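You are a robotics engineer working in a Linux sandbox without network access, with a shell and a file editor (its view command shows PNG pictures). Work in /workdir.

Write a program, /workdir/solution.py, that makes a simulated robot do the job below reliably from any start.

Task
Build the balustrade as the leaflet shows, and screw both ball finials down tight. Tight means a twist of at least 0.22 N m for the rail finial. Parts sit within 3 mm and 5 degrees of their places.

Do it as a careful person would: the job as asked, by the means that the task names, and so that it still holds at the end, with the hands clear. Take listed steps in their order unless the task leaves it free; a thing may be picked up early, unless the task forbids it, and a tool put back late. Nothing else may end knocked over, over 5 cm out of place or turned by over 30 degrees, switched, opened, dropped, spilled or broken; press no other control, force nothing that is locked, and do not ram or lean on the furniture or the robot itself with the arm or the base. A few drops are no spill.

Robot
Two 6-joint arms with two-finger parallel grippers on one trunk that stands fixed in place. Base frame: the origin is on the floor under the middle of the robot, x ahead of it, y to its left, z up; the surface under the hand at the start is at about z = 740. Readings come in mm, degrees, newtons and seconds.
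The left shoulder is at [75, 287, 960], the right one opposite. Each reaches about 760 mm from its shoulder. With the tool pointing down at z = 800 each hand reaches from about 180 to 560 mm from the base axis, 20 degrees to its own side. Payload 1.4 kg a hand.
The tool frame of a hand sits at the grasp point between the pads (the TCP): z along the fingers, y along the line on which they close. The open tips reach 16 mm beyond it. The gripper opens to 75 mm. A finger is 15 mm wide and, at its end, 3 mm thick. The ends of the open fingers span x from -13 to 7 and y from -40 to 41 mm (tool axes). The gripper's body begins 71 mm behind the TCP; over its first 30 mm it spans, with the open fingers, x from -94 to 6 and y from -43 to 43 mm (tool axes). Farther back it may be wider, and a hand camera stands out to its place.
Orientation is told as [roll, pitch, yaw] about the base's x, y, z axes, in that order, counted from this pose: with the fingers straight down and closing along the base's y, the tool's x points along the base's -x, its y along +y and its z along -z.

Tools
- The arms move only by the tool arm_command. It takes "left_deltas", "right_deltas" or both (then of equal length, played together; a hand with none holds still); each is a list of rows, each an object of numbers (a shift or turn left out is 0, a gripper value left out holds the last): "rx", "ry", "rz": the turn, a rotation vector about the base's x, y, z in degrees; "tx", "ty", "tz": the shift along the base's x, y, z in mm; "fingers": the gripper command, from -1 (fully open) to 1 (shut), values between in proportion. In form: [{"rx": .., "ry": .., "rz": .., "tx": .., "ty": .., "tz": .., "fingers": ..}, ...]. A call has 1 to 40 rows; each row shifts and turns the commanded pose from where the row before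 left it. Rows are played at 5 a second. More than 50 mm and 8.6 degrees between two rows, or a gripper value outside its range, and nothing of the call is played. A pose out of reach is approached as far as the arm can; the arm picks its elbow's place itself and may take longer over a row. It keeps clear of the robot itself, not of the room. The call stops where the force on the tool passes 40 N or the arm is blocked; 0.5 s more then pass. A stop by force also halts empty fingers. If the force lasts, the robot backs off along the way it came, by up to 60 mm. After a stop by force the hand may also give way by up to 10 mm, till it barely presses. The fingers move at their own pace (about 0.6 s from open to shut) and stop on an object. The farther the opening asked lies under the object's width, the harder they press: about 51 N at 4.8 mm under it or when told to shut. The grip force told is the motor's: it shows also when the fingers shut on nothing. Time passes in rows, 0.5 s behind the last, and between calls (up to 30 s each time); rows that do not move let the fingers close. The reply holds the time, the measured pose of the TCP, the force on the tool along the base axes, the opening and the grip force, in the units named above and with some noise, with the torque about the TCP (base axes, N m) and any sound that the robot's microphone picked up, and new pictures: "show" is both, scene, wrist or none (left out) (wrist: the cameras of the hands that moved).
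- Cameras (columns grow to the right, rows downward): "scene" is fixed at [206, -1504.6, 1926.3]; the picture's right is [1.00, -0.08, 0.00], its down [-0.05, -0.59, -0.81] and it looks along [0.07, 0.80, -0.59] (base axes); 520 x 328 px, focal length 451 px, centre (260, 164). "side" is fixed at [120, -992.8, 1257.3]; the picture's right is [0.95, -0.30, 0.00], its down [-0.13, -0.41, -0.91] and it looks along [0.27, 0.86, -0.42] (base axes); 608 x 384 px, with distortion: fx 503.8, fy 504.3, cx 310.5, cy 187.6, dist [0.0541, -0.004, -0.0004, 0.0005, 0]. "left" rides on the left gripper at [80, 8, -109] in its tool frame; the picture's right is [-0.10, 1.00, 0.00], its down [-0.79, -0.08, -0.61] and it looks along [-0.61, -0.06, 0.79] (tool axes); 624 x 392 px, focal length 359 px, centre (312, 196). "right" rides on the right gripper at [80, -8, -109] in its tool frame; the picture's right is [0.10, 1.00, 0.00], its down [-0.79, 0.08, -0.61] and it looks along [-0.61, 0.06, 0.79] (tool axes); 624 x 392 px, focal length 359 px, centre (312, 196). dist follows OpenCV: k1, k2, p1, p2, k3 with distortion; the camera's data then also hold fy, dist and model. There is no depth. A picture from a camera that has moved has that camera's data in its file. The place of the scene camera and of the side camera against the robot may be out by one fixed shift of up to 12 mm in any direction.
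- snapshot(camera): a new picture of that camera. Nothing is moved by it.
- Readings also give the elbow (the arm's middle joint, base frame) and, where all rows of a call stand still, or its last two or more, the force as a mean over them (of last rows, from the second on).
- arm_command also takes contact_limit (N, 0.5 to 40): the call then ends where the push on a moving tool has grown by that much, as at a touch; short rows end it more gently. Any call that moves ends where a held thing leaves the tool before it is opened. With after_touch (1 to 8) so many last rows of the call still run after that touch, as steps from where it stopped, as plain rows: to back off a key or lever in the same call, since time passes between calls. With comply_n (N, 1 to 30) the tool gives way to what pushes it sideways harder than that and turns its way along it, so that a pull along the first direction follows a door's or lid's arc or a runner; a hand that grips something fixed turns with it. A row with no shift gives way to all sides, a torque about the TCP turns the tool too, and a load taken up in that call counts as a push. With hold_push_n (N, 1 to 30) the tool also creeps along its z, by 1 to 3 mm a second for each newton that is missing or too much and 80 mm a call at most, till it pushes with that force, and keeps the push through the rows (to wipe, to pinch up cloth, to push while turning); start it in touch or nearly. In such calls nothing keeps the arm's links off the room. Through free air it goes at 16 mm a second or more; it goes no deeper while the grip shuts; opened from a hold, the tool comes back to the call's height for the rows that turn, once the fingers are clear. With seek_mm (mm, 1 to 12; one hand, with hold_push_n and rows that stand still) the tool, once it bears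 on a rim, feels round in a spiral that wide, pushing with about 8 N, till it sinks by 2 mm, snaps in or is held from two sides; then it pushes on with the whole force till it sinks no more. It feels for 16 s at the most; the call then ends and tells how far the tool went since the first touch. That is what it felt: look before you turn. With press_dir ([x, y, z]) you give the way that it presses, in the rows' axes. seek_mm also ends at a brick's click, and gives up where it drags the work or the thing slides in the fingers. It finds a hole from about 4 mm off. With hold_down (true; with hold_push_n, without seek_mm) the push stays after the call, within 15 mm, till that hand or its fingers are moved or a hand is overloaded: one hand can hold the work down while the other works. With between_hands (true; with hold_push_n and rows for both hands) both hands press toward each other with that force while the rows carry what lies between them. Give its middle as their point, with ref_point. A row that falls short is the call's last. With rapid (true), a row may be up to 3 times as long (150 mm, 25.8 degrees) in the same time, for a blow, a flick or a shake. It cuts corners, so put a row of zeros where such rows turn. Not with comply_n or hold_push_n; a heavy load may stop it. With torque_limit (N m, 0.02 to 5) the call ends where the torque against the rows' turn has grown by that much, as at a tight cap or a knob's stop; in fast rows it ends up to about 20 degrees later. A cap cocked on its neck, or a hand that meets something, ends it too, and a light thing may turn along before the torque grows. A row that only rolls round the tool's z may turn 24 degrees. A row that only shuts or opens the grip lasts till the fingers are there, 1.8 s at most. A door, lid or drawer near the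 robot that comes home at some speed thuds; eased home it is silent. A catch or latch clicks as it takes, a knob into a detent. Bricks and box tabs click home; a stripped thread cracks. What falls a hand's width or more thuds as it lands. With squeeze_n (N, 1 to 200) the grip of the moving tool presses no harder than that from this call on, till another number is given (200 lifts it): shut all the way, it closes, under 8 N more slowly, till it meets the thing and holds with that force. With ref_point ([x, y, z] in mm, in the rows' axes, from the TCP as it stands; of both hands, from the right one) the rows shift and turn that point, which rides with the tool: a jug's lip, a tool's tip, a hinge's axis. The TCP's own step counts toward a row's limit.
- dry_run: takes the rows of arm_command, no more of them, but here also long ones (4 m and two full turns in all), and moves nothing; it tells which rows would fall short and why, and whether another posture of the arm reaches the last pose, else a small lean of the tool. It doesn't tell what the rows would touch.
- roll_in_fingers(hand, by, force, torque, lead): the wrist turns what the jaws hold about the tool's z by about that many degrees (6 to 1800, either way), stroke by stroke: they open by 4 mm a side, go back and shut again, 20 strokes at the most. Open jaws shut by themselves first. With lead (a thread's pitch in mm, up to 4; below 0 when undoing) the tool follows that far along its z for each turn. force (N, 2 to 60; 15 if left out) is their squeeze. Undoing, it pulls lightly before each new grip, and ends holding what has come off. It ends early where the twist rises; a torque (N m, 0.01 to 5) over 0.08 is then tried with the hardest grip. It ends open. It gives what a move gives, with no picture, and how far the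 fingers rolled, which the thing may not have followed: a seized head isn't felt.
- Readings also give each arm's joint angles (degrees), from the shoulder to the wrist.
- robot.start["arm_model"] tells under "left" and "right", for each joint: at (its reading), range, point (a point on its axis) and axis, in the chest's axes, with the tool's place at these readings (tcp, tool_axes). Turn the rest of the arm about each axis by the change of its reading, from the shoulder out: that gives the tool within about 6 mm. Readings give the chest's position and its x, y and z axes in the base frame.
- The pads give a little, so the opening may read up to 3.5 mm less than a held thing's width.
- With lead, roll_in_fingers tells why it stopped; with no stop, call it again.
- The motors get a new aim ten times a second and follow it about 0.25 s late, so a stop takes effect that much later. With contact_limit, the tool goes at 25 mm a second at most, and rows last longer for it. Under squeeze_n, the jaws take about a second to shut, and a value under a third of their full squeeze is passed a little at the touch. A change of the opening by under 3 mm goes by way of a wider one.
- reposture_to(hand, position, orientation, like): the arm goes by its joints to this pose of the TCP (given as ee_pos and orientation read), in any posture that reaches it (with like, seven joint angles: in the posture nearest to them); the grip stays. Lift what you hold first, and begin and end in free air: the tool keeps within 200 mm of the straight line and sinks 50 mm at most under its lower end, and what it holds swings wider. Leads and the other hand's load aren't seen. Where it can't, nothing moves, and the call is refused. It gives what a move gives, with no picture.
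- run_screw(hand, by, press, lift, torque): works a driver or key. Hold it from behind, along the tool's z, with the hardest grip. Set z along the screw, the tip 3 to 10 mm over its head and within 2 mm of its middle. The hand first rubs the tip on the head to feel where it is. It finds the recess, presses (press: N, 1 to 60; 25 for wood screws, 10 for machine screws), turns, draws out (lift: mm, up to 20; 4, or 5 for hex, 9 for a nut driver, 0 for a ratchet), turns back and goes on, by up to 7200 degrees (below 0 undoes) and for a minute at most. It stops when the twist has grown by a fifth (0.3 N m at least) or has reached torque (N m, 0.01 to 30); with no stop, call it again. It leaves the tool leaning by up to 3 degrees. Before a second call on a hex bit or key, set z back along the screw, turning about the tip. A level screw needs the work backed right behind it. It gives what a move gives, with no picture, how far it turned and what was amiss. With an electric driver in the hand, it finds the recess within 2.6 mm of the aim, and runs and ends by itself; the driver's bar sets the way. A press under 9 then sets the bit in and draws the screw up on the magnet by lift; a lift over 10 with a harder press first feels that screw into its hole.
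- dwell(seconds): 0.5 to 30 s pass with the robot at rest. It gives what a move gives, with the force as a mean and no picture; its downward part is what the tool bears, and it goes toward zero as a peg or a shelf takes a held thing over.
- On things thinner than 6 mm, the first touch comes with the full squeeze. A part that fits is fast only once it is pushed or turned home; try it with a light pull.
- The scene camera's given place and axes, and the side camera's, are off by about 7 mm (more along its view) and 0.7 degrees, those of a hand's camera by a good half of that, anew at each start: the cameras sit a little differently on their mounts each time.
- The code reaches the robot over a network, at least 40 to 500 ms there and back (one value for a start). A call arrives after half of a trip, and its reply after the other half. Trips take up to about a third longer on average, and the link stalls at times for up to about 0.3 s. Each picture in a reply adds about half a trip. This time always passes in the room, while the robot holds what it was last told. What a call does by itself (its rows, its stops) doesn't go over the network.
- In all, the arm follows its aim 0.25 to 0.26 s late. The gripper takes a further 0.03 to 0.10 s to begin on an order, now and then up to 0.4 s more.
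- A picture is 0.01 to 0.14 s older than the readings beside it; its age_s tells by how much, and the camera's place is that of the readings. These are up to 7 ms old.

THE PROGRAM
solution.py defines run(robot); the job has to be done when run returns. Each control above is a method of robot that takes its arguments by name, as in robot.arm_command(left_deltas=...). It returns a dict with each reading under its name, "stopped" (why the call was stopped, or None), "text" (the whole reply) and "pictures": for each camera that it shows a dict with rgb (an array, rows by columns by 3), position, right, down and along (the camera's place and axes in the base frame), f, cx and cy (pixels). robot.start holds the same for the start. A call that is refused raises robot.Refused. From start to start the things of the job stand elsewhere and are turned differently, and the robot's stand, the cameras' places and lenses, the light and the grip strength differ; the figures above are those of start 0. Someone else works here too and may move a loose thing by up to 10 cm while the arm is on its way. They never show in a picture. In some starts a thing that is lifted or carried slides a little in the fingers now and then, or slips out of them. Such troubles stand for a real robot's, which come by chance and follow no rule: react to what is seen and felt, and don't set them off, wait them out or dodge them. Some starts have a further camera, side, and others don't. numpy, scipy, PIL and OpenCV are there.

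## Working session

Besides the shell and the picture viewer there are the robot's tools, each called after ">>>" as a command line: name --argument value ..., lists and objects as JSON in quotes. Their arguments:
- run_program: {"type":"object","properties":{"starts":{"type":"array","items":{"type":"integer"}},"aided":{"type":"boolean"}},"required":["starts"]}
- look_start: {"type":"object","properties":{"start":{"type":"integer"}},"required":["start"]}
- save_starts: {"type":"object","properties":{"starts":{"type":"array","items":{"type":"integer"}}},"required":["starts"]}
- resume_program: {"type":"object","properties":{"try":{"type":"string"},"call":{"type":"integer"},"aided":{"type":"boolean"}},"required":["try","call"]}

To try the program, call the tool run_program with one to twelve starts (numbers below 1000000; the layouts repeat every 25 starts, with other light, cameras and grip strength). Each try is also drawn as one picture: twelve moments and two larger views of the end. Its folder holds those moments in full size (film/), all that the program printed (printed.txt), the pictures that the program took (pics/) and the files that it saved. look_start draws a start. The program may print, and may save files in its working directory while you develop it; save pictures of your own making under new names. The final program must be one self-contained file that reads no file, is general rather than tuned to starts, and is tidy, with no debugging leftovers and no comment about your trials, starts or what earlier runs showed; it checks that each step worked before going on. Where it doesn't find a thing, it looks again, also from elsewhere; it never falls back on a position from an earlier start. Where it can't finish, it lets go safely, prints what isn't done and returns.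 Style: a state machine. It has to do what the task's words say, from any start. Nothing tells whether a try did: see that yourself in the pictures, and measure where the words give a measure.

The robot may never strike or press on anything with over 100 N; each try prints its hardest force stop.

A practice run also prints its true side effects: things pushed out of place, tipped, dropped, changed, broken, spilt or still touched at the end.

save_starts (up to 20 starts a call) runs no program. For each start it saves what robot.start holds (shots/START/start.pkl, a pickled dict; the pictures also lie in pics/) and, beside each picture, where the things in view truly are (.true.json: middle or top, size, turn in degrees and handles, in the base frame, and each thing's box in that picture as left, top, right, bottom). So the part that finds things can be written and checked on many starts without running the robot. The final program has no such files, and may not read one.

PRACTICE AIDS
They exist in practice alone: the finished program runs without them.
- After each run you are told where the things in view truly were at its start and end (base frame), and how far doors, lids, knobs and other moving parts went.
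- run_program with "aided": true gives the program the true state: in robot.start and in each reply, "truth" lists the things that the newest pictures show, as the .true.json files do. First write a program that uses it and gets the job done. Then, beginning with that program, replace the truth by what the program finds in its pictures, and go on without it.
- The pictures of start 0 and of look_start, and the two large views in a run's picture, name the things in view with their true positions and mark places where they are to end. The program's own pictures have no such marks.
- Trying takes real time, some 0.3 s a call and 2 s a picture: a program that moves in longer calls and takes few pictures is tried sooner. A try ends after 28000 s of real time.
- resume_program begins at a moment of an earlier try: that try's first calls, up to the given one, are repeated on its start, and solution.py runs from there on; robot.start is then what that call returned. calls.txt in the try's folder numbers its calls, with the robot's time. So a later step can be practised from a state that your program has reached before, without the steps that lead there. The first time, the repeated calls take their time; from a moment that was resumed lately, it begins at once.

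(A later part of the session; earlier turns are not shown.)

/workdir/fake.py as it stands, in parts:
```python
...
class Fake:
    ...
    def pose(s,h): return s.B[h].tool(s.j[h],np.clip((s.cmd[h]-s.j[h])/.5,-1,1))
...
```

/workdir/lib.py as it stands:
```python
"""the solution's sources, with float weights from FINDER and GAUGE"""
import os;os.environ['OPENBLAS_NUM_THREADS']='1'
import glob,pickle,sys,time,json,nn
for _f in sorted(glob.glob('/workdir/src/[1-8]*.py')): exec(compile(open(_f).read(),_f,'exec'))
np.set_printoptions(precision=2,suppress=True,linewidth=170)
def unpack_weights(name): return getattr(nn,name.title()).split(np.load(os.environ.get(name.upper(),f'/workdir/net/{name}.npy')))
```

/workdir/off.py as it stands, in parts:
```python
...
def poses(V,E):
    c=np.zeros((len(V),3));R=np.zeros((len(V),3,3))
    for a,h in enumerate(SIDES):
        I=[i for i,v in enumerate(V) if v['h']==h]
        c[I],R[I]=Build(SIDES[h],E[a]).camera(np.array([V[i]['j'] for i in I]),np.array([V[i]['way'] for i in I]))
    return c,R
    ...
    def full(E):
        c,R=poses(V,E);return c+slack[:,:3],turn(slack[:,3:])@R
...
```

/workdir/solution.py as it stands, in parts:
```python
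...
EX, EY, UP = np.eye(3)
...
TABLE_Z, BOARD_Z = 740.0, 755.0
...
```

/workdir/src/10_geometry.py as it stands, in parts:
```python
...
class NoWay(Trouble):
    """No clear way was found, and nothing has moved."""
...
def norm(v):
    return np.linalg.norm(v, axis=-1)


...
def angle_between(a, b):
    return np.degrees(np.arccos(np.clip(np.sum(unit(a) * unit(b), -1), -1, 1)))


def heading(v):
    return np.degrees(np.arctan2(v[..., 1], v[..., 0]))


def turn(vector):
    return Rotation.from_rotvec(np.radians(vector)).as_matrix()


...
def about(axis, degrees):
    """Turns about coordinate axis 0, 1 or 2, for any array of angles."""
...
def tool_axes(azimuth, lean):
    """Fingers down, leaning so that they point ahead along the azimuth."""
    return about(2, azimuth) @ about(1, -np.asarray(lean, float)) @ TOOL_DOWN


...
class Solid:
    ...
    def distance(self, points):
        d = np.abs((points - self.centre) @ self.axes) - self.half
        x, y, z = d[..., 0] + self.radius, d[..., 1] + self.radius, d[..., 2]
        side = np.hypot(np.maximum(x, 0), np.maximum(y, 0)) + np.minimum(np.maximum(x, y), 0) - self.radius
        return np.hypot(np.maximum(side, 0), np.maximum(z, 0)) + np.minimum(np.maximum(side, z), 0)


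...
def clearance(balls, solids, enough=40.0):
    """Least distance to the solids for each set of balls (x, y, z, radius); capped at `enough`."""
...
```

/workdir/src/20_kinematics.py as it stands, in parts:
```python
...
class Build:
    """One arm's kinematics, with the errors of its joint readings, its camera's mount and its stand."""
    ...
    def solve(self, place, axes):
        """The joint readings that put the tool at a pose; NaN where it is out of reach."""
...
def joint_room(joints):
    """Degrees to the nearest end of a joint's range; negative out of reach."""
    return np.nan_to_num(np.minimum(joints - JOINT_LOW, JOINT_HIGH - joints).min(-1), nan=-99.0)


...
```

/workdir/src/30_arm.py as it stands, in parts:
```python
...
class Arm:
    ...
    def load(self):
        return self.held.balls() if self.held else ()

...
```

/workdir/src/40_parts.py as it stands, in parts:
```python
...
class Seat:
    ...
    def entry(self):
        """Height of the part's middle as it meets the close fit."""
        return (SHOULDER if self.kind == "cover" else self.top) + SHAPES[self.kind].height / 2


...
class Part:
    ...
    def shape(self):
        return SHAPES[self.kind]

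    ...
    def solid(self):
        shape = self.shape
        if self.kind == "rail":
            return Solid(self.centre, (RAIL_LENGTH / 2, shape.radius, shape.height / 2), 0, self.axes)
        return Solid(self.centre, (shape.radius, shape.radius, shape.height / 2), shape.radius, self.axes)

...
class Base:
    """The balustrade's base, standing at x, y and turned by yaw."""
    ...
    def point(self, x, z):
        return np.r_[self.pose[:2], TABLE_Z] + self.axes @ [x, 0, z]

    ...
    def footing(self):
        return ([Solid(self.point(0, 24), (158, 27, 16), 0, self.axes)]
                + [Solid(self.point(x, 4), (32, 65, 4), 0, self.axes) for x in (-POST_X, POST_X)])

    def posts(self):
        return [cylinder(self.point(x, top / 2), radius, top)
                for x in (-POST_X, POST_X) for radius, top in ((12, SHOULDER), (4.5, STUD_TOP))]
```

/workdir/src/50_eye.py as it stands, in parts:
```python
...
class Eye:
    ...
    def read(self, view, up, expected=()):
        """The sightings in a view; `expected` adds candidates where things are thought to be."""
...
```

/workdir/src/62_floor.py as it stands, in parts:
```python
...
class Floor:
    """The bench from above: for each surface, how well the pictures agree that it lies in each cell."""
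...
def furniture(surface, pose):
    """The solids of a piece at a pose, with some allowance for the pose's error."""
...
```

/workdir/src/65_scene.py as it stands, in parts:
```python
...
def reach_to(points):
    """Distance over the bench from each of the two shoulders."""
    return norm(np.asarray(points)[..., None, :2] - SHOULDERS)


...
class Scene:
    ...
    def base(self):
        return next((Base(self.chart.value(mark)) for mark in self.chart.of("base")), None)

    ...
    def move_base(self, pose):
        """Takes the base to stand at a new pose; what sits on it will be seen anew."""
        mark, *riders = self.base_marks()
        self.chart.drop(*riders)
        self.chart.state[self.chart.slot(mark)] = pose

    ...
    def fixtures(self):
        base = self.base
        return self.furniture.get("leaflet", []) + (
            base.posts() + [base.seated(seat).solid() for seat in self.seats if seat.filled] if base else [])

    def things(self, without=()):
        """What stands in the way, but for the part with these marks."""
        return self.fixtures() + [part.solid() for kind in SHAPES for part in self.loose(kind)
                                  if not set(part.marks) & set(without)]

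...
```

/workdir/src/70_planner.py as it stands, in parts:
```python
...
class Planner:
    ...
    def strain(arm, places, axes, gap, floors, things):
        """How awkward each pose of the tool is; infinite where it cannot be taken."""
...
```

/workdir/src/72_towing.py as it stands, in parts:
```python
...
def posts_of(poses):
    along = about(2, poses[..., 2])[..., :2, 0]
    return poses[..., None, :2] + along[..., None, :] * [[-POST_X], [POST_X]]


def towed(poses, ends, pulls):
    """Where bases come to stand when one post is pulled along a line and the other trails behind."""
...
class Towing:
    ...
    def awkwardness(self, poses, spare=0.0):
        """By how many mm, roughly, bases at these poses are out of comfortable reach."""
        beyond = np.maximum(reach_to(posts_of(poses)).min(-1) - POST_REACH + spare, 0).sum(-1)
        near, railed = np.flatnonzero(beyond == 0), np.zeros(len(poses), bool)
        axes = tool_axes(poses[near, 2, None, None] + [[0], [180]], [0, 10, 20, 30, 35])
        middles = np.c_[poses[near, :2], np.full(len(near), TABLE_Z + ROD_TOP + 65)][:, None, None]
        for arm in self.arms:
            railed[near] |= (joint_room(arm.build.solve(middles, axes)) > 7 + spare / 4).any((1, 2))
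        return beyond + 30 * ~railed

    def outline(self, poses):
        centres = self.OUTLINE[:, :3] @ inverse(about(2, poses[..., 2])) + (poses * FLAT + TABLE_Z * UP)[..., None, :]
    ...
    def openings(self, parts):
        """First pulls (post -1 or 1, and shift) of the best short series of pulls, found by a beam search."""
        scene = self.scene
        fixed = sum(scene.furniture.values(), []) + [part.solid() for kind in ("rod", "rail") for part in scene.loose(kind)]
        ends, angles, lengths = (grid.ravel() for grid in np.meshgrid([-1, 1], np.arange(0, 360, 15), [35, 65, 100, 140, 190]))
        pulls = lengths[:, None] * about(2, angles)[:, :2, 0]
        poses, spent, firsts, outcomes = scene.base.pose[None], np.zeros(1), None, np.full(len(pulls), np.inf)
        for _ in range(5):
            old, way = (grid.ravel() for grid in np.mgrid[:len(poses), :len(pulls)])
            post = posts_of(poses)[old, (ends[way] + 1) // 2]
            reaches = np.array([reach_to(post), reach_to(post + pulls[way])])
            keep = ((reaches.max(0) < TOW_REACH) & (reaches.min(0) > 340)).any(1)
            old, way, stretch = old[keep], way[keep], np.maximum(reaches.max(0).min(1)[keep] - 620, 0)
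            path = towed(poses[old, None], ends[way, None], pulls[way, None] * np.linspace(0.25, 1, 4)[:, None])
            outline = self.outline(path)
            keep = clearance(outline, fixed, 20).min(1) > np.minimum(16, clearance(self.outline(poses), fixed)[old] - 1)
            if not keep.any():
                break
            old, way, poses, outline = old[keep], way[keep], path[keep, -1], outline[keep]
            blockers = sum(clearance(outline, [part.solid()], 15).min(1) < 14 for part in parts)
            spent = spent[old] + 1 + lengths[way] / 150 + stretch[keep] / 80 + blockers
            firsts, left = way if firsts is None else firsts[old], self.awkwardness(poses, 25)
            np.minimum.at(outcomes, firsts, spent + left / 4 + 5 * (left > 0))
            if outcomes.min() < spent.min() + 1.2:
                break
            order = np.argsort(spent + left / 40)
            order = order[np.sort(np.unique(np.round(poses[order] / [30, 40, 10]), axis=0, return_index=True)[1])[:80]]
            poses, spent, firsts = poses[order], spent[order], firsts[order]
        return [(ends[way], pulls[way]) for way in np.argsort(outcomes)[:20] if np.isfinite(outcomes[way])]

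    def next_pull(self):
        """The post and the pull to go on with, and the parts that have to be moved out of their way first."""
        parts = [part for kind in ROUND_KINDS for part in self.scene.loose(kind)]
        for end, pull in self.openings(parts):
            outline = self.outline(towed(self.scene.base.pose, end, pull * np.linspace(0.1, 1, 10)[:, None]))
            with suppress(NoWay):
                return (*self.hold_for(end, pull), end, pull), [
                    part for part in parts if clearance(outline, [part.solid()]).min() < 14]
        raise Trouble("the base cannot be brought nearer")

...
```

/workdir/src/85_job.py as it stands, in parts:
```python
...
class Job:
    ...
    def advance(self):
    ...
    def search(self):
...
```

```bash
cd /workdir; cat label.py; cat fix.py; cat pack.py; cat patch.py
```

```text
from scene import *
CL='other table board rest holder leaflet base beam shaft cover sleeve cup bead urn collar finial tip stud shoulder hole eye'.split();CI={k:i for i,k in enumerate(CL)}
ANY=len(CL)   # some background class
yy,xx=np.mgrid[:196,:312];PIX=np.stack([2*xx+.5,2*yy+.5],-1);RAY=unit(np.concatenate([(PIX-C)/F,np.ones((196,312,1))],-1)).astype('f')
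def hit_box(o,d,half):
    with np.errstate(all='ignore'):
        a,b=(-np.array(half)-o).astype('f')/d,(np.array(half)-o).astype('f')/d;lo,hi=np.minimum(a,b).max(-1),np.maximum(a,b).min(-1)
    return np.where((lo<hi)&(lo>0),lo,np.inf)
def hit_rev(o,d,prof):
    P=[(0,prof[0][1])]+list(prof)+[(0,prof[-1][1])];best=np.full(d.shape[:-1],np.inf);d=d.astype(float);dd=d[...,0]**2+d[...,1]**2;od=o[0]*d[...,0]+o[1]*d[...,1];oo=o[0]**2+o[1]**2
    with np.errstate(all='ignore'):
      for (r0,z0),(r1,z1) in zip(P,P[1:]):
        if abs(z1-z0)<1e-6:
            t=(z0-o[2])/d[...,2];ok=(oo+2*t*od+t*t*dd<max(r0,r1)**2)&(t>0);best=np.where(ok&(t<best),t,best);continue
        k=(r1-r0)/(z1-z0);e=r0+k*(o[2]-z0);A=dd-(k*d[...,2])**2;B=od-e*k*d[...,2];q=np.sqrt(B*B-A*(oo-e*e))
        for t in((-B-q)/A,(-B+q)/A):
            z=o[2]+t*d[...,2];best=np.where((z>=z0)&(z<=z1)&(t>0)&(t<best),t,best)
    return best
class Canvas:
    def __init__(s,c,R): s.c,s.R=c,R;s.D=RAY@R.T.astype('f');s.z=np.full((196,312),np.inf);s.id=np.zeros((196,312),'B');s.T=[]
    def window(s,p,A,half):
        q=(p+(np.array([[i,j,k] for i in(-1,1) for j in(-1,1) for k in(-1,1)])*half)@A.T-s.c)@s.R
        if q[:,2].max()<5: return None
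        if q[:,2].min()<5: return np.s_[:,:]
        u=(q[:,:2]/q[:,2:]*F+C)/2;lo=np.maximum(np.floor(u.min(0))-1,0).astype(int);hi=np.minimum(u.max(0)+2,[312,196]).astype(int)
        return np.s_[lo[1]:hi[1],lo[0]:hi[0]] if (hi>lo).all() else None
    def put(s,p,A,shape,label):
        rev=isinstance(shape,list);half=[max(r for r,z in shape)]*2+[max(abs(z) for r,z in shape)] if rev else shape;w=s.window(p,A,half)
        if w is None: return
        o=(s.c-p)@A;d=s.D[w]@A.astype('f');t=hit_rev(o,d,shape) if rev else hit_box(o,d,shape);m=t<s.z[w]
        s.z[w][m]=t[m];s.id[w][m]=label(o+d[m]*t[m][:,None]) if callable(label) else label
    def mark(s,k,p,axis,w=1.,key=-1):
        s.T.append([CI[k],*((p-s.c)@s.R),*(axis@s.R),w,key,*p]);return 31+len(s.T)
def rim(k,half,b): return lambda q:np.where((abs(q[:,:2])>np.array(half[:2])-b).any(1),ANY,CI[k])
def fat(prof,g): return [(r+g,z) for r,z in prof]
def render(v,c,R,E,Fu,things):
    """things: dicts with kind, centre, axes (base, rail) or axis, weight, key"""
    cv=Canvas(c,R);b=Fu['bench'];B=about(2,b[2]);o=np.r_[b[:2],740.]
    with np.errstate(all='ignore'):
        t=(740-c[2])/cv.D[...,2];q=(c+cv.D*t[...,None]-o)@B
    cv.id[:]=np.where((t>0)&(q[...,0]>-215)&(q[...,0]<520)&(abs(q[...,1])<1100),ANY,0);cv.id[(t>0)&(q[...,0]>-150)&(q[...,0]<430)&(abs(q[...,1])<620)]=1
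    for k,half,z,g in(('left',(149,114,7.5),747.5,1.5),('right',(149,114,7.5),747.5,1.5),('rest',(25,120,7.5),747.5,3),('holder',(18,85,12),767,1)):
        x=Fu[k];A=about(2,x[2]);p=np.r_[x[:2],z];cv.put(p-.1*UP,A,np.add(half,[g,g,0]),ANY);cv.put(p,A,np.add(half,[-g,-g,0]),CI.get(k,2));
        if k=='rest':
            for y in(-90,90): cv.put(p+A@[0,y,11],A,(24,8,3.5),CI[k])
    x=Fu['leaflet'];A=about(2,x[2]);L=A@about(1,-61.5);p=np.r_[x[:2],740]+A@[-24,0,0]
    cv.put(p+L@[150,0,0],L,(168,228,1),lambda q:np.where((abs(q[:,0])>138)|(abs(q[:,1])>196),ANY,CI['leaflet']))
    if (c-p-L@[150,0,0])@L[:,2]<25 or abs((c-p)@A[:,1])>200: cv.put(p+A@[190,0,60],A,(90,228,60),ANY)
    by=lambda k:[t for t in things if t['kind']==k]
    ends=lambda t:[(t['centre']+82*s*t['axis'],s*t['axis']) for s in(-1,1)]
    for t in things:
        k,p,w,key=t['kind'],t['centre'],t.get('weight',1.),t['key']*10
        if k=='base':
            A=t['axes'];o=p-104.5*A[:,2];H=[]
            for n,x in enumerate((-60,0,60)):
                h=o+A@[x,0,40];H.append(CI['base'] if any(norm((e-h)[:2])<7 and e[2]<h[2]-1 for r in by('rod') for e,_ in ends(r)) else cv.mark('hole',h,A[:,0],w,key+n))
            cv.put(o+24*A[:,2],A,(158,27,16),lambda q:np.where((q[:,2]>15.9)&(abs(q[:,0])<80)&(np.hypot((q[:,0]+90)%60-30,q[:,1])<14),np.array(H)[np.clip(np.round(q[:,0]/60).astype(int)+1,0,2)],CI['base']))
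            for n,x in enumerate((-125,125)):
                cv.put(o+A@[x,0,4],A,(32,65,4),CI['base']);s=o+A@[x,0,209];h=o+A@[x,0,167]
                a=CI['shaft'] if any(norm(f['centre']-23*f['axis']-s+8*UP)<10 for f in by('finial')) else cv.mark('stud',s,A[:,2],w,key+3+n)
                e=CI['shaft'] if any(abs(r['centre'][2]-h[2]-9)<8 and norm(r['centre']-p)<90 for r in by('rail')) else cv.mark('shoulder',h,A[:,2],w,key+5+n)
                cv.put(o+A@[x,0,0],A,[(12,40),(12,165),(10,167),(4.8,167),(4.8,209)],lambda q:np.where(q[:,2]>180,a,np.where(q[:,2]>143,e,CI['shaft'])))
        elif k=='rail':
            A=t['axes'];H=[CI['beam'] if any(norm(f['centre']-p-A@[x,0,15])<8 for f in by('collar')) else cv.mark('eye',p+A@[x,0,9],-np.sign(x)*A[:,0],w,key+n) for n,x in enumerate((-125,125))]
            cv.put(p,A,(152,18,9),lambda q:np.where(abs(q[:,0])>102,np.where(q[:,0]<0,*H),CI['beam']))
        elif k=='rod':
            H=[]
            for n,(e,a) in enumerate(ends(t)):
                buried=(a[2]<-.9 and e[2]<779) or any(norm((e-r['centre'])@r['axes']*[0,1,1])<10 and norm(e-r['centre'])<80 for r in by('rail')) or any(norm(f['centre']-e)<PROF[f['kind']][-1][1]+1 for f in things if f['kind'] in('sleeve','cup','bead','urn'))
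                H.append(CI['shaft'] if buried else cv.mark('tip',e,a,w,key+n))
            cv.put(p,upright_on(t['axis']),fat(PROF[k],.4),lambda q:np.where(q[:,2]>56,H[1],np.where(q[:,2]<-56,H[0],CI['shaft'])))
        else: cv.put(p,upright_on(t['axis']),PROF[k],cv.mark(k,p,t['axis'],w,key))
    # things that may hide the scene: the robot's body, the other arm, the own hand
    maybe=np.zeros((196,312),'B');sure=maybe.copy();zz=np.minimum(cv.z,np.where(cv.D[...,2]<0,(740-c[2])/np.minimum(cv.D[...,2],-1e-4),1e4))
    maybe[hit_box(c-[-20,0,855],cv.D,(178,430,52))<zz]=1;sure[hit_box(c-[-20,0,862],cv.D,(155,400,15))<zz]=1;maybe[hit_box(c-[-40,0,400],cv.D,(150,150,430))<zz]=1
    a=v['h']=='left';O=Build(-SIDES[v['h']],E[int(a)]);ob=O.balls(v['oj'][None],v['ogap'])[0];pl=O.chain(v['oj'])[0];ob=np.vstack([ob]+[np.r_[pl[1]+s*(pl[2]-pl[1]),45] for s in np.linspace(-.3,1,8)])
    def hull(P,grow,out,depth):
        q=(P[:,:3]-c)@R;ok=q[:,2]>P[:,3]+5
        if not ok.any(): return
        q,r=q[ok],np.maximum(P[ok,3]+grow,.3);an=np.linspace(0,6.28,11)[:,None,None];u=(q[:,:2]/q[:,2:]*F+C+(r*norm(q)/q[:,2]**2*F)[:,None]*np.concatenate([np.cos(an),np.sin(an)],2)).reshape(-1,2)/2
        m=np.zeros((196,312),'B');cv2.fillConvexPoly(m,cv2.convexHull(np.clip(u,-3000,3000).astype('i')),1);out[(m>0)&(zz>(norm(q)-r).min()+depth)]=1
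    nf=len(FINGER_BALLS)
    for P in[ob[:nf],ob[nf:2*nf],ob[2*nf:2*nf+20]]+[x[None] for x in ob[2*nf+20:]]: hull(P,7 if len(P)==1 else 3,maybe,0)
    for x in ob: hull(x[None],-.35*x[3]-1,sure,2*x[3])
    Bd=Build(SIDES[v['h']],E[1-int(a)]);f=FINGER_BALLS+[0,v['gap']/2,0,0];T=lambda P:np.c_[(P[:,:3]-Bd.camera_place)@Bd.camera_axes@R.T+c,P[:,3]]
    for P in(f,f*[1,-1,1,1],PALM_BALLS[:20]): hull(T(P),3.5,maybe,0)
    for P in(f[5:],f[5:]*[1,-1,1,1],PALM_BALLS[:20]): hull(T(P),-4,sure,75)
    maybe|=sure;cv.id[sure>0]=0;cv.id[maybe>0]|=128
    return cv.id,np.array(cv.T,'f').reshape(-1,12)
def thing(t,key,axes):
    k=KIND[t['name']];p=np.array(t['centre'],float);o=dict(kind=k,centre=p,key=key)
    if k=='base': o['axes']=about(2,t['yaw']);p[2]=844.5
    elif k=='rail':
        A=about(2,t['yaw']);o['axes']=A@about(1,t['tilt']*axes.get('rail',1)) if t['tilt']>1 else A
    elif t['tilt']<3 or t['tilt']>177:
        o['axis']=UP*(1 if t['tilt']<3 else -1);h=PROF[k][-1][1]
        for z in(740,755):
            if abs(p[2]-h-z)<.7: p[2]=z+h
    else:
        a=axes.get(tuple(t['centre']),0)
        if abs(t['tilt']-90)<2: a=t['yaw']-90
        o['axis']=about(2,a)@about(1,t['tilt'])@UP;o['weight']=.3
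    return o
def static_world(d,n):
    Fu,ax=pickle.load(open(f'lab/furn{n%25}.pkl','rb'));x=Fu['right'];bj=45 if x[2]>25 else 0;Fu['bench']=np.r_[(Fu['left'][:2]+x[:2])/2,bj];return Fu,ax
def views_things(d,ax):
    """per view, the things with the unlisted ones carried over"""
    cur=world(d['V']);cnt={};state=[]
    for t in cur:
        cnt[t['name']]=cnt.get(t['name'],0)+1
        if cnt[t['name']]<={'plain baluster':3,'baluster cup':1,'slim urn':1}.get(t['name'],2): state.append(t)
    out=[]
    for v in d['V']:
        used=set()
        for _,i,t in sorted([(norm(np.subtract(s['centre'],t['centre'])),i,n) for i,s in enumerate(state) for n,t in enumerate(v['truth']) if s['name']==t['name']]):
            if i in used or -1-t in used: continue
            used|={i,-1-t};state[i]=v['truth'][t]
        out.append([thing(t,i,ax) for i,t in enumerate(state)])
    return out
def paint(v,ids):
    im=cv2.resize(cv2.imread(v['file']),(312,196),interpolation=cv2.INTER_AREA);col=np.random.default_rng(3).integers(40,255,(128,3));col[0]=0;col[ANY]=128
    o=(.65*255*(im/255)**.7+.35*col[ids&127]).astype('B');o[(ids>127)&((xx+yy)%6==0)]=255;return o
if __name__=='__main__':
  for fn in sys.argv[1:]:
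    d=pickle.load(open(fn,'rb'));n=int(fn.split('start')[1][:-3]);Fu,ax=static_world(d,n);c,R=d['o']['pose'];out=[];fix=pickle.load(open(fn[:-2]+'fix','rb')) if os.path.exists(fn[:-2]+'fix') else None
    TH=fix['things'] if fix else views_things(d,ax)
    if fix: c,R=fix['pose'];d['E']=fix['E']
    for i,(v,th) in enumerate(zip(d['V'],TH)):
        ids,T=render(v,c[i],R[i],d['E'],Fu,th);T[:,7]*=1 if d['o']['n'][i]>60 else .4
        if n==0 and 14<=i<46: ids[(ids==ANY)|(ids==2)|(ids==4)|(ids==1)]=ANY;T[:,7]*=.3
        out.append(dict(jpg=cv2.imencode('.jpg',cv2.imread(v['file']),[cv2.IMWRITE_JPEG_QUALITY,96,cv2.IMWRITE_JPEG_SAMPLING_FACTOR,cv2.IMWRITE_JPEG_SAMPLING_FACTOR_444])[1],ids=cv2.imencode('.png',ids)[1],T=T,area=np.bincount(ids.ravel(),minlength=128)[32:32+len(T)],up=R[i][2]))
    pickle.dump(out,open(fn[:-2]+'lb','wb'))
"""fix.py lab/X.an : refines the things' places from the net's sightings, adds the unlisted finial"""
from label import *
import lib
eye=lib.Eye()
def feats(t,x):
    k=t['kind'];p=t['centre']+x[:3]
    if k=='base': A=about(2,x[3])@t['axes'];return [(n,p+A@(o-104.5*UP)) for n,o in lib.BASE_FEATURES]
    if k=='rail': A=about(2,x[3])@t['axes']@about(1,x[4]);return [('eye',p+A@[s,0,9]) for s in(-125,125)]
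    if k=='rod': return [('tip',p+82*t['axis'])]
    return [(k,p)]
for fn in sys.argv[1:]:
    d=pickle.load(open(fn,'rb'));n=int(fn.split('start')[1][:-3]);Fu,ax=static_world(d,n);c,R=d['o']['pose'];TH=views_things(d,ax);S=[]
    for i,v in enumerate(d['V']):
        if d['o']['n'][i]>60:
            w=lib.View(None,cv2.imread(v['file'])[...,::-1].copy(),359.4,None,None);S+=[(i,s,R[i]@s.ray) for s in eye.read(w,R[i][2]) if s.quality>.6 and s.distance<520]
    if sum(t['kind']=='finial' for t in TH[0])<2:
        f=[t['centre'] for t in TH[0] if t['kind']=='finial'][0];C2=[(i,s,r) for i,s,r in S if s.kind=='finial' and norm(np.cross(f-c[i],r))>20];P=np.array([c[i]+r*s.distance for i,s,r in C2]);p=P[np.argmax((norm(P[:,None]-P)<20).sum(1))]
        for tol in(25,6):
            I=[(i,s,r) for i,s,r in C2 if norm(np.cross(p-c[i],r))<tol];M=[(np.eye(3)-np.outer(r,r))/s.blur**2 for i,s,r in I];p=np.linalg.solve(sum(M),sum(m@c[i] for m,(i,_,_) in zip(M,I)))
        a=unit(sum(R[i]@s.axis*s.sense/s.blur**2 for i,s,r in I));print('  second finial',p,a,len(I),end='')
        if a[2]>.95: a=UP;p[2]=min((763,778),key=lambda z:abs(z-p[2]))
        for th in TH: th.append(dict(kind='finial',centre=p.copy(),axis=a,key=16,weight=1. if a[2]==1 else .5))
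    groups={};rep=[]
    for i,th in enumerate(TH):
        for t in th: groups.setdefault((t['key'],*t['centre'].round()),{})[i]=t
    for g in groups.values():
        t=next(iter(g.values()));F0=feats(t,np.zeros(5));O=[(i,s,r,j) for i,s,r in S if i in g for j,(k,p) in enumerate(F0) if k==s.kind and norm(np.cross(p-c[i],r))<6]
        if len(O)<3: continue
        odd='weight' in t or (t['kind']=='rail' and t['axes'][2,2]<.9999);sg=np.array([.6,.6,.6 if odd else .3 if t['kind']=='rail' else 1e-3,.4,.5 if odd else 1e-3])
        def res(x): Fx=feats(t,x);return np.r_[np.concatenate([np.cross(Fx[j][1]-c[i],r)/np.hypot(.3,s.blur*lib.SPANS[s.kind]) for i,s,r,j in O]),x/sg]
        x=least_squares(res,np.zeros(5),loss='soft_l1').x;rep.append(x)
        if t['kind'] in('base','rail'): print(' ',t['kind'],x,end='')
        if 'weight' in t and t['kind']!='rod':
            a=sum(R[i]@s.axis*np.sign(R[i]@s.axis@t['axis'])/s.blur**2 for i,s,r,j in O);print('  [%s %.0f]'%(t['kind'],angle_between(a,t['axis'])),end='')
        for u in g.values():
            u['centre']=u['centre']+x[:3]
            if 'axes' in u: u['axes']=about(2,x[3])@u['axes']@about(1,x[4])
            if 'weight' in u: u['weight']=.6
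    print('\n',fn,np.mean(rep,0),np.std(rep,0),flush=True);pickle.dump(dict(things=TH,pose=(c,R),E=d['E']),open(fn[:-2]+'fix','wb'))
import pickle,sys,os
def pack(name,L):
    with open(name+'.bin.tmp','wb') as f:
        for e in L: e['at']=f.tell();e['n']=len(e['jpg']),len(e['ids']);f.write(e.pop('jpg').tobytes()+e.pop('ids').tobytes())
    os.replace(name+'.bin.tmp',name+'.bin');pickle.dump(L,open(name+'.ix','wb'))
if __name__=='__main__':
  for f in sys.argv[1:]:
    L=pickle.load(open(f,'rb'))
    for e in L: e['loose']=.03
    pack(f[:-3],L);os.remove(f)
"""patch.py files.ix : cuts the gauge's patches; with HARD=1 the finder's false candidates serve as negatives"""
from nn import *
unit=lambda v:v/np.linalg.norm(v)
K=np.array([[F,0,C[0]],[0,F,C[1]],[0,0,1]])
def cut(im,ray,up,ang,n=112,half=25.5,nearest=False):
    z=unit(ray);x=unit(np.cross(-up+[1e-4,0,0],z));A=np.c_[x,np.cross(z,x),z];k=1 if nearest or ang*F<1.3*half else 2;s=ang/half/k;c=(n*k-1)/2;H=K@A@[[s,0,-c*s],[0,s,-c*s],[0,0,1]]
    if nearest: return cv2.warpPerspective(im,np.array([[.5,0,-.25],[0,.5,-.25],[0,0,1]])@H,(n,n),flags=cv2.WARP_INVERSE_MAP|cv2.INTER_NEAREST),A
    p=cv2.warpPerspective(im,H,(n*k,n*k),flags=cv2.WARP_INVERSE_MAP|cv2.INTER_LINEAR);return cv2.resize(p,(n,n),interpolation=cv2.INTER_AREA),A
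FULL=np.array([1]*9+[1.7,1.6,1.8,2.2,1.9,1.7,1.8,.8,.7,1.2,1.6,1.6])
if __name__=='__main__':
  if 'HARD' in os.environ: import lib;eye=lib.Eye()
  for f in sys.argv[1:]:
    D=Data([f]);r=np.random.default_rng(0);P=[];o=open(f[:-2]+'pb.tmp','wb')
    def put(p,kind,axis,weight,often,doubt,size,pic,row):
        b=cv2.imencode('.jpg',p[...,::-1],[cv2.IMWRITE_JPEG_QUALITY,95])[1].tobytes();P.append((kind,axis,weight,often,doubt,size,o.tell(),len(b),pic,row));o.write(b)
    for n,e in enumerate(D.I):
        im,ids=D.read(e);T=e['T'].astype(float);d=np.linalg.norm(T[:,1:4],axis=1);ang=SPAN[T[:,0].astype(int)]/d
        for k,t in enumerate(T):
            if t[3]<20 or (abs(t[1:3]/t[3]*F)>C+.2*ang[k]*F).any() or d[k]>900 or t[7]==0: continue
            m,A=cut(ids,t[1:4],e['up'],ang[k],32,12,True);sure,maybe=[(m==32+k+b).sum()/144/FULL[int(t[0])] for b in(0,128)]
            if t[0]>18: el=abs(t[1:4]@e['up'])/d[k];sure,maybe=np.array([sure,maybe])/max(el,.25)*((m[14:18,14:18]&127)==32+k).any()
            if sure+.6*maybe<.3: continue
            put(cut(im,t[1:4],e['up'],ang[k])[0],t[0],t[4:7]@A,t[7],min(1,280/d[k])**1.5*(3 if odd(t,e['up']) else 1)*(e['focus'][k] if 'focus' in e else 1),.3*(sure<.2),ang[k]*F,n,k)
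        cand=[(unit(np.r_[r.uniform(-1,1,2)*C,F]),np.exp(r.uniform(2.2,4))/F,.3)]
        yy,xx=np.nonzero((ids>=6)&(ids<9))
        if len(yy): i=r.integers(len(yy));cand.append((unit(np.r_[2*xx[i]-C[0],2*yy[i]-C[1],F]),np.exp(r.uniform(2.2,4))/F,.6))
        if 'HARD' in os.environ: cand+=[(ray,a,1.5) for ray,a in eye.candidates(lib.View(None,im,F,None,None))]
        for ray,a,often in cand:
            off=np.linalg.norm(T[:,1:4]/d[:,None]-ray,axis=1)
            if ((off<1.05*np.maximum(ang,a))).any() or any(np.linalg.norm(unit(g[:3])-ray)<g[3]/np.linalg.norm(g[:3]) for g in e.get('vague',[])): continue
            put(cut(im,ray,e['up'],a)[0],0,(0,0,1),0,often,e.get('loose',0),a*F,n,-1)
    o.close();os.replace(f[:-2]+'pb.tmp',f[:-2]+'pb');np.save(f[:-2]+'px.npy',np.array(P,PATCH));os.close(D.I[0]['fd'])
```

```bash
cd /workdir; cat > t.py <<'E'
from lib import *
r=np.random.default_rng(0);P=np.c_[r.uniform(380,680,6000),r.uniform(-200,450,6000),r.uniform(0,180,6000)]
def ok(m,leans):
    axes=tool_axes(P[:,2,None,None]+[[0],[180]],leans);mid=np.c_[P[:,:2],np.full(len(P),740+209+9+22.)][:,None,None];o=np.zeros(len(P),bool)
    for s in(1,-1):
        J=Build(s).solve(mid,axes);o|=((joint_room(J)>m)&(J[...,2]>-48)).any((1,2))
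    return o
R=reach_to(posts_of(P)).min(-1);keep=R.max(1)<640
for leans in([0,10,20,30,35],[0,10,20,30,40,50]):
  o=ok(6,leans)
  for a in(80,100,125,150):
    al=about(2,P[:,2])[:,:2,0];d=reach_to(P[:,None,:2]+al[:,None]*[[-a],[a]]).min((1,2))
    print(leans[-1],a,[(lo,round(o[keep&(d>lo)&(d<lo+20)].mean(),2).item()) for lo in range(380,560,20)])
E
python3 t.py
```

```text
35 80 [(380, 0.99), (400, 0.93), (420, 0.89), (440, 0.79), (460, 0.47), (480, 0.0), (500, 0.0), (520, 0.0), (540, 0.0)]
35 100 [(380, 1.0), (400, 0.93), (420, 0.87), (440, 0.74), (460, 0.01), (480, 0.0), (500, 0.0), (520, 0.0), (540, 0.0)]
35 125 [(380, 1.0), (400, 0.93), (420, 0.84), (440, 0.28), (460, 0.0), (480, 0.0), (500, 0.0), (520, 0.0), (540, 0.0)]
35 150 [(380, 1.0), (400, 0.9), (420, 0.59), (440, 0.11), (460, 0.0), (480, 0.0), (500, 0.0), (520, 0.0), (540, 0.0)]
50 80 [(380, 1.0), (400, 0.96), (420, 0.93), (440, 0.89), (460, 0.82), (480, 0.64), (500, 0.32), (520, 0.21), (540, 0.02)]
50 100 [(380, 1.0), (400, 0.96), (420, 0.92), (440, 0.88), (460, 0.76), (480, 0.53), (500, 0.24), (520, 0.04), (540, 0.0)]
50 125 [(380, 1.0), (400, 0.96), (420, 0.91), (440, 0.84), (460, 0.72), (480, 0.38), (500, 0.04), (520, 0.0), (540, 0.0)]
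50 150 [(380, 1.0), (400, 0.98), (420, 0.9), (440, 0.83), (460, 0.68), (480, 0.06), (500, 0.0), (520, 0.0), (540, 0.0)]
```

```bash
cd /workdir; cat > dbg.py <<'E'
from fake import *
import fake
for n in map(int,sys.argv[1:]):
    fn=f'/tmp/sv{n}.pkl'
    if os.path.exists(fn): F,job=pickle.load(open(fn,'rb'));fake.F=F
    else: fake.F=F=Fake(n);F.render=0;job=F.job=Job(F);job.advance();F.shots=[];pickle.dump((F,job),open(fn,'wb'))
    T=job.towing;sc=job.scene
    print(n,sc.base.pose,T.awkwardness(sc.base.pose[None]))
    for i in range(6):
        if T.awkwardness(sc.base.pose[None])[0]==0: break
        t0=time.time();r=T.next_pull()
        if not r: print('   stay');break
        (a,ax,end,pull),bl=r;a=a.name,round(angle_between(ax[:,2],-UP)),round(time.time()-t0,1)
        sc.move_base(towed(sc.base.pose,end,pull)+np.random.default_rng(i).normal(0,[4,4,2]));print('  ',end,pull.round(),[b.kind for b in bl],a,sc.base.pose.round(),T.awkwardness(sc.base.pose[None]).round(),T.awkwardness(sc.base.pose[None],15).round())
E
python3 - <<'E'
import re
p='/workdir/src/72_towing.py';s=open(p).read()
s=s.replace('''        middles = np.c_[poses[near, :2], np.full(len(near), TABLE_Z + ROD_TOP + 65)][:, None, None]
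        for arm in self.arms:
            railed[near] |= (joint_room(arm.build.solve(middles, axes)) > 7 + spare / 4).any((1, 2))
        return beyond + 30 * ~railed
''','''        middles = np.c_[poses[near, :2], np.full(len(near), TABLE_Z + ROD_TOP + 65)][:, None, None]
        for arm in self.arms:
            joints = arm.build.solve(middles + spare * EX, axes)
            railed[near] |= ((joint_room(joints) > 6 + spare / 5) & (joints[..., 2] > -48)).any((1, 2))
        return beyond + ~railed * (15 + np.maximum(reach_to(poses).min(-1) - 480, 0) / 2)
''')
s=s.replace("[0, 10, 20, 30, 35])","[0, 10, 20, 30, 40])")
s=s.replace("self.awkwardness(poses, 25)","self.awkwardness(poses, 15)")
s=s.replace('''        for end, pull in self.openings(parts):
''','''        for end, pull in self.openings(parts):
            if __import__('os').environ.get('V'): print('try',end,pull.round())
''')
open(p,'w').write(s)
E
V=1 python3 dbg.py 4 8 16 21
```

```text
4 [558.41  54.59  12.75] [125.23]
try 1 [-36. 135.]
   1 [-36. 135.] [] ('left', 65, 1.5) [554. 131.  45.] [39.] [54.]
try -1 [-17.  63.]
   -1 [-17.  63.] [] ('right', 65, 1.1) [557. 173.  32.] [53.] [68.]
try 1 [-30. -18.]
   1 [-30. -18.] [] ('left', 65, 1.2) [528. 153.  31.] [0.] [30.]
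8 [664.91  35.39 -24.74] [292.32]
try -1 [ 50. -87.]
   -1 [ 50. -87.] [] ('right', 70, 0.6) [725. -20.  -8.] [416.] [446.]
try -1 [-87.  50.]
   -1 [-87.  50.] [] ('right', 65, 0.6) [637.  18. -14.] [266.] [281.]
try -1 [ 0. 65.]
   -1 [ 0. 65.] [] ('right', 65, 0.6) [627.  53. -29.] [235.] [250.]
try -1 [ 18. -30.]
   -1 [ 18. -30.] [] ('right', 65, 0.5) [657.  21. -24.] [280.] [295.]
try -1 [-30.  17.]
   -1 [-30.  17.] [] ('right', 65, 0.4) [623.  37. -21.] [240.] [255.]
try -1 [ 9. 34.]
   -1 [ 9. 34.] [] ('right', 65, 0.5) [622.  49. -30.] [227.] [242.]
16 [600.38 -25.88  27.03] [198.06]
try -1 [46. 46.]
   -1 [46. 46.] ['finial'] ('left', 65, 0.8) [652.   9.  23.] [266.] [281.]
try -1 [-63. -17.]
   -1 [-63. -17.] [] ('left', 65, 0.8) [592.  -8.  22.] [192.] [207.]
try 1 [ 0. 65.]
   1 [ 0. 65.] [] ('left', 70, 0.9) [606.  30.  34.] [174.] [189.]
try -1 [  -0. -100.]
   -1 [  -0. -100.] ['finial'] ('left', 65, 1.2) [590. -54.  52.] [141.] [156.]
try 1 [-30.  17.]
   1 [-30.  17.] ['finial'] ('left', 70, 1.3) [571. -47.  63.] [90.] [105.]
try 1 [-97.  26.]
   1 [-97.  26.] ['finial'] ('left', 65, 1.3) [519. -39.  85.] [39.] [39.]
21 [702.72  97.06 -12.14] [325.54]
try -1 [-71.  71.]
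   -1 [-71.  71.] [] ('right', 65, 1.0) [626. 145. -21.] [194.] [209.]
try -1 [-63. -17.]
   -1 [-63. -17.] [] ('right', 65, 0.9) [569. 148. -13.] [112.] [127.]
try 1 [  0. 100.]
   1 [  0. 100.] [] ('left', 70, 1.0) [569. 197.   9.] [88.] [103.]
try -1 [  9. -34.]
   -1 [  9. -34.] [] ('right', 65, 1.1) [582. 170.  18.] [107.] [122.]
try -1 [  70. -121.]
   -1 [  70. -121.] ['finial'] ('right', 65, 1.1) [612. 105.  53.] [117.] [132.]
try 1 [-97.  26.]
   1 [-97.  26.] [] ('left', 65, 0.2) [556. 104.  75.] [41.] [41.]
```

```bash
cd /workdir; cat > t.py <<'E'
from fake import *
ims=[]
for n in (4,8,16,21):
    F,job=pickle.load(open(f'/tmp/sv{n}.pkl','rb'));sc=job.scene
    y,x=np.meshgrid(np.arange(600,-600,-2.5),np.arange(950,100,-2.5));im=np.full(x.shape+(3,),255,'B')
    R=reach_to(np.dstack([x,y])).min(-1);im[abs(R-585)<1.5]=(0,160,0);im[abs(R-700)<1.5]=(0,0,200)
    for S,c in((sum(sc.furniture.values(),[]),(150,180,200)),(sc.base.footing(),(200,100,0)),(sc.things()[2:],(0,0,0))):
        for s in S:
            for z in (745,760,780,800): im[s.distance(np.dstack([x,y,x*0+z]))<0]=c
    ims.append(im)
cv2.imwrite('v/t.png',np.vstack([np.hstack(ims[:2]),np.hstack(ims[2:])]))
E
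python3 t.py
```

```text
(no output)
```

View /workdir/v/t.png

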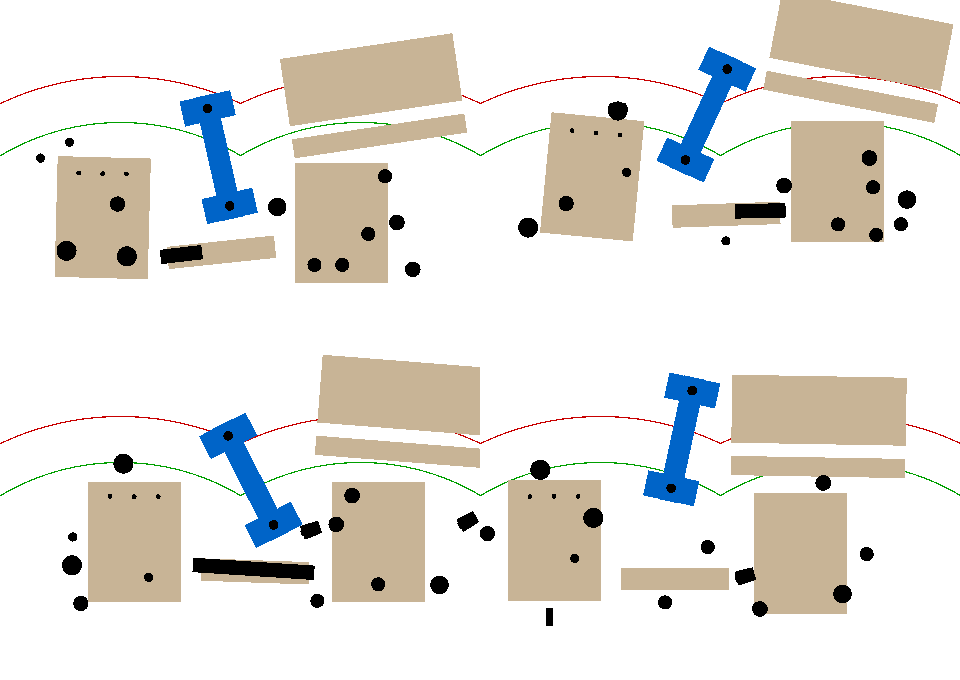

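```bash
cd /workdir; cat > src/72_towing.py <<'E'
# ---------------------------------------------------------------- bringing the base within reach

POST_REACH = 590.0      # farthest from a shoulder at which a finial is set on and turned with ease
TOW_HEIGHT, TOW_REACH = 112.0, 700.0


def posts_of(poses):
    along = unit_at(poses[..., 2])
    return poses[..., None, :2] + along[..., None, :] * [[-POST_X], [POST_X]]


def towed(poses, ends, pulls):
    """Where bases come to stand when one post is pulled along a line and the other trails behind."""
    ahead = poses[..., 2] + 90 * (1 - ends)
    lag = np.radians((ahead - heading(pulls) + 180) % 360 - 180)
    after = np.degrees(2 * np.arctan(np.tan(lag / 2) * np.exp(-norm(pulls) / (2 * POST_X))) - lag)
    middles = poses[..., :2] + pulls + POST_X * (unit_at(ahead) - unit_at(ahead + after))
    return np.concatenate([middles, (poses[..., 2] + after)[..., None]], -1)


def ground_map(solids, points, margin=0.0):
    """Which points of the table the solids stand on."""
    balls = np.concatenate([points, np.broadcast_to([TABLE_Z + 12, 4], points.shape)], -1)[..., None, :]
    return np.float32(np.minimum(*(clearance(balls + [0, 0, z, 0], solids, 20) for z in (-4, 16))) < margin - 4)


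class Overlap:
    """For any pose of the base: how many cells of the floor it shares with these solids, and with a margin round them."""

    def __init__(self, solids, margin):
        taken, patch = ground_map(solids, Floor.GRID, margin), Floor.CELL * (np.mgrid[-44:45, -44:45].T)
        self.cells = np.array([cv2.convertScaleAbs(cv2.filter2D(taken, -1, ground_map(Base(np.array([0, 0, yaw])).footing(), patch)))
                               for yaw in range(0, 180, 3)])

    def __call__(self, poses):
        x, y, yaw = np.moveaxis(np.round((poses - [*Floor.GRID[0, 0], 0]) / [Floor.CELL, Floor.CELL, 3]).astype(int), -1, 0)
        return self.cells[yaw % 60, y, np.minimum(x, self.cells.shape[2] - 1)].astype(float)


class Towing:
    """Plans how to slide the base over the table, by its posts, to where all of it can be worked on."""

    def __init__(self, scene):
        self.scene, self.arms = scene, scene.arms

    def awkwardness(self, poses, spare=0.0):
        """By how many mm, roughly, bases at these poses are out of comfortable reach."""
        beyond = np.maximum(reach_to(posts_of(poses)).min(-1) - POST_REACH + spare, 0).sum(-1)
        near, railed = np.flatnonzero(beyond < 50), np.zeros(len(poses))
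        axes = tool_axes(poses[near, 2, None, None] + [[0], [180]], [10, 25, 40])
        middles = np.c_[poses[near, :2], np.full(len(near), TABLE_Z + STUD_TOP + 28)][:, None, None]
        for shift in (0, spare):
            joints = np.array([arm.build.solve(middles + shift * EX, axes) for arm in self.arms])
            railed[near] += ((joint_room(joints) > 6 + shift / 4) & (joints[..., 2] > -50)).any((0, 2, 3))
        return beyond + 10 * (railed < 2) + (railed < 1) * (50 + np.maximum(reach_to(poses).min(-1) - 480, 0) / 2)

    def openings(self, parts):
        """First pulls (post -1 or 1, and shift) of the best series of pulls, found by a wide beam search."""
        scene = self.scene
        fixed = Overlap(sum(scene.furniture.values(), []) + [part.solid() for kind in ("rod", "rail") for part in scene.loose(kind)], 10)
        movable = Overlap([part.solid() for part in parts], 12)
        ends, angles, lengths = (grid.ravel() for grid in np.meshgrid([-1, 1], np.arange(0, 360, 15), [30, 55, 90, 130, 180]))
        pulls = lengths[:, None] * unit_at(angles)
        poses, spent, firsts, outcomes = scene.base.pose[None], np.zeros(1), None, np.full(len(pulls), np.inf)
        staying = self.awkwardness(poses, 15)[0] / 4
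        for _ in range(7):
            old, way = (grid.ravel() for grid in np.mgrid[:len(poses), :len(pulls)])
            post = posts_of(poses)[old, (ends[way] + 1) // 2]
            reaches = np.array([reach_to(post), reach_to(post + pulls[way])])
            keep = ((reaches.max(0) < TOW_REACH) & (reaches.min(0) > 340)).any(1)
            old, way, stretch = old[keep], way[keep], np.maximum(reaches.max(0).min(1)[keep] - 640, 0)
            path = towed(poses[old, None], ends[way, None], pulls[way, None] * np.linspace(0.25, 1, 4)[:, None])
            grazing = np.maximum(fixed(path).max(1) - fixed(poses)[old], 0)
            spent = (spent[old] + 1 + lengths[way] / 200 + stretch / 60 + (grazing / 6) ** 2
                     + (movable(path).max(1) > movable(poses)[old] * (firsts is not None)))
            order = np.flatnonzero((spent < min(outcomes.min(), staying)) & (fixed(path).max(1) < 20 + fixed(scene.base.pose)))
            order = order[np.argsort(spent[order])]
            order = order[np.unique(np.round(path[order, -1] / [12, 16, 5]) @ [1, 1e3, 1e6], return_index=True)[1]]
            if not len(order):
                break
            poses, spent, firsts = path[order, -1], spent[order], (way if firsts is None else firsts[old])[order]
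            left = self.awkwardness(poses, 15)
            np.minimum.at(outcomes, firsts, spent + left / 4)
            order = np.argsort(spent + left / 100)[:900]
            poses, spent, firsts = poses[order], spent[order], firsts[order]
        return [(ends[way], pulls[way]) for way in np.argsort(outcomes)[:20] if outcomes[way] < staying], movable

    def next_pull(self):
        """The hold and the pull to go on with, and the parts that are in their way; None if no pull would help."""
        parts = [part for kind in ROUND_KINDS for part in self.scene.loose(kind)]
        for end, pull in self.openings(parts)[0]:
            path = towed(self.scene.base.pose, end, pull * np.linspace(0.1, 1, 10)[:, None])
            swept = [solid for pose in path for solid in Base(pose).footing()]
            with suppress(NoWay):
                return (*self.hold_for(end, pull), end, pull), [part for part in parts if clearance(part.balls(), swept) < 10]

    def hold_for(self, end, pull):
        """The arm and the tool's axes with which a post can be held all along a pull."""
        scene, best = self.scene, (np.inf, None, None)
        shares, floors, things = np.linspace(0, 1.1, 5), scene.floors(), scene.things()
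        start, loose = scene.base.point(end * POST_X, TOW_HEIGHT), things[len(scene.fixtures()):] + scene.furniture["leaflet"]
        for arm in self.arms:
            azimuths, leans = np.meshgrid(heading(start + np.r_[pull, 0] / 2 - arm.build.root) + np.arange(-60, 61, 10), [50, 55, 60, 65, 70])
            axes = tool_axes(azimuths.ravel(), leans.ravel())
            stops = [(start + 110 * UP, things)] + [
                (start + share * np.r_[pull, 0], loose + Base(towed(scene.base.pose, end, share * pull)).posts()) for share in shares]
            costs = np.max([Planner.strain(arm, np.tile(place, (len(axes), 1)), axes, 50, floors, solids) for place, solids in stops], 0)
            best = min(best, (costs.min(), arm, axes[costs.argmin()]), key=lambda entry: entry[0])
        if not best[1]:
            raise NoWay("no hand can hold the base's post")
        return best[1:]


E
python3 - <<'E'
p='/workdir/src/10_geometry.py';s=open(p).read()
s=s.replace('''def turn(vector):''','''def unit_at(degrees):
    return np.stack([np.cos(np.radians(degrees)), np.sin(np.radians(degrees))], -1)


def turn(vector):''')
open(p,'w').write(s)
p='/workdir/src/72_towing.py';s=open(p).read()
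s=s.replace("if outcomes[way] < staying], movable","if outcomes[way] < staying]").replace("self.openings(parts)[0]","self.openings(parts)")
open(p,'w').write(s)
E
sed -i 's/range(6)/range(10)/' dbg.py; python3 dbg.py 4 8 16 21
```

```text
4 [558.41  54.59  12.75] [165.23]
   1 [-92.  92.] [] ('left', 70, 0.8) [494.  92.  42.] [0.] [10.]
8 [664.91  35.39 -24.74] [332.32]
   -1 [-64.  64.] [] ('right', 65, 1.1) [596.  87. -30.] [219.] [234.]
   -1 [-26.  15.] [] ('right', 70, 1.1) [571. 105. -29.] [174.] [189.]
   1 [ -65. -113.] [] ('left', 70, 0.8) [549.  35. -58.] [10.] [35.]
   1 [-29.   8.] [] ('right', 65, 0.7) [538.  38. -62.] [0.] [17.]
16 [600.38 -25.88  27.03] [238.06]
   -1 [-23. -87.] ['bead', 'finial'] ('left', 65, 1.0) [561. -89.  42.] [165.] [180.]
   1 [-113.   65.] ['bead', 'finial'] ('left', 70, 0.7) [503. -56.  72.] [0.] [0.]
21 [702.72  97.06 -12.14] [365.54]
   -1 [-127.  127.] ['cover'] ('right', 65, 0.9) [563. 190. -27.] [47.] [139.]
   1 [-127. -127.] ['cover'] ('left', 65, 0.7) [501. 124. -67.] [0.] [0.]
```

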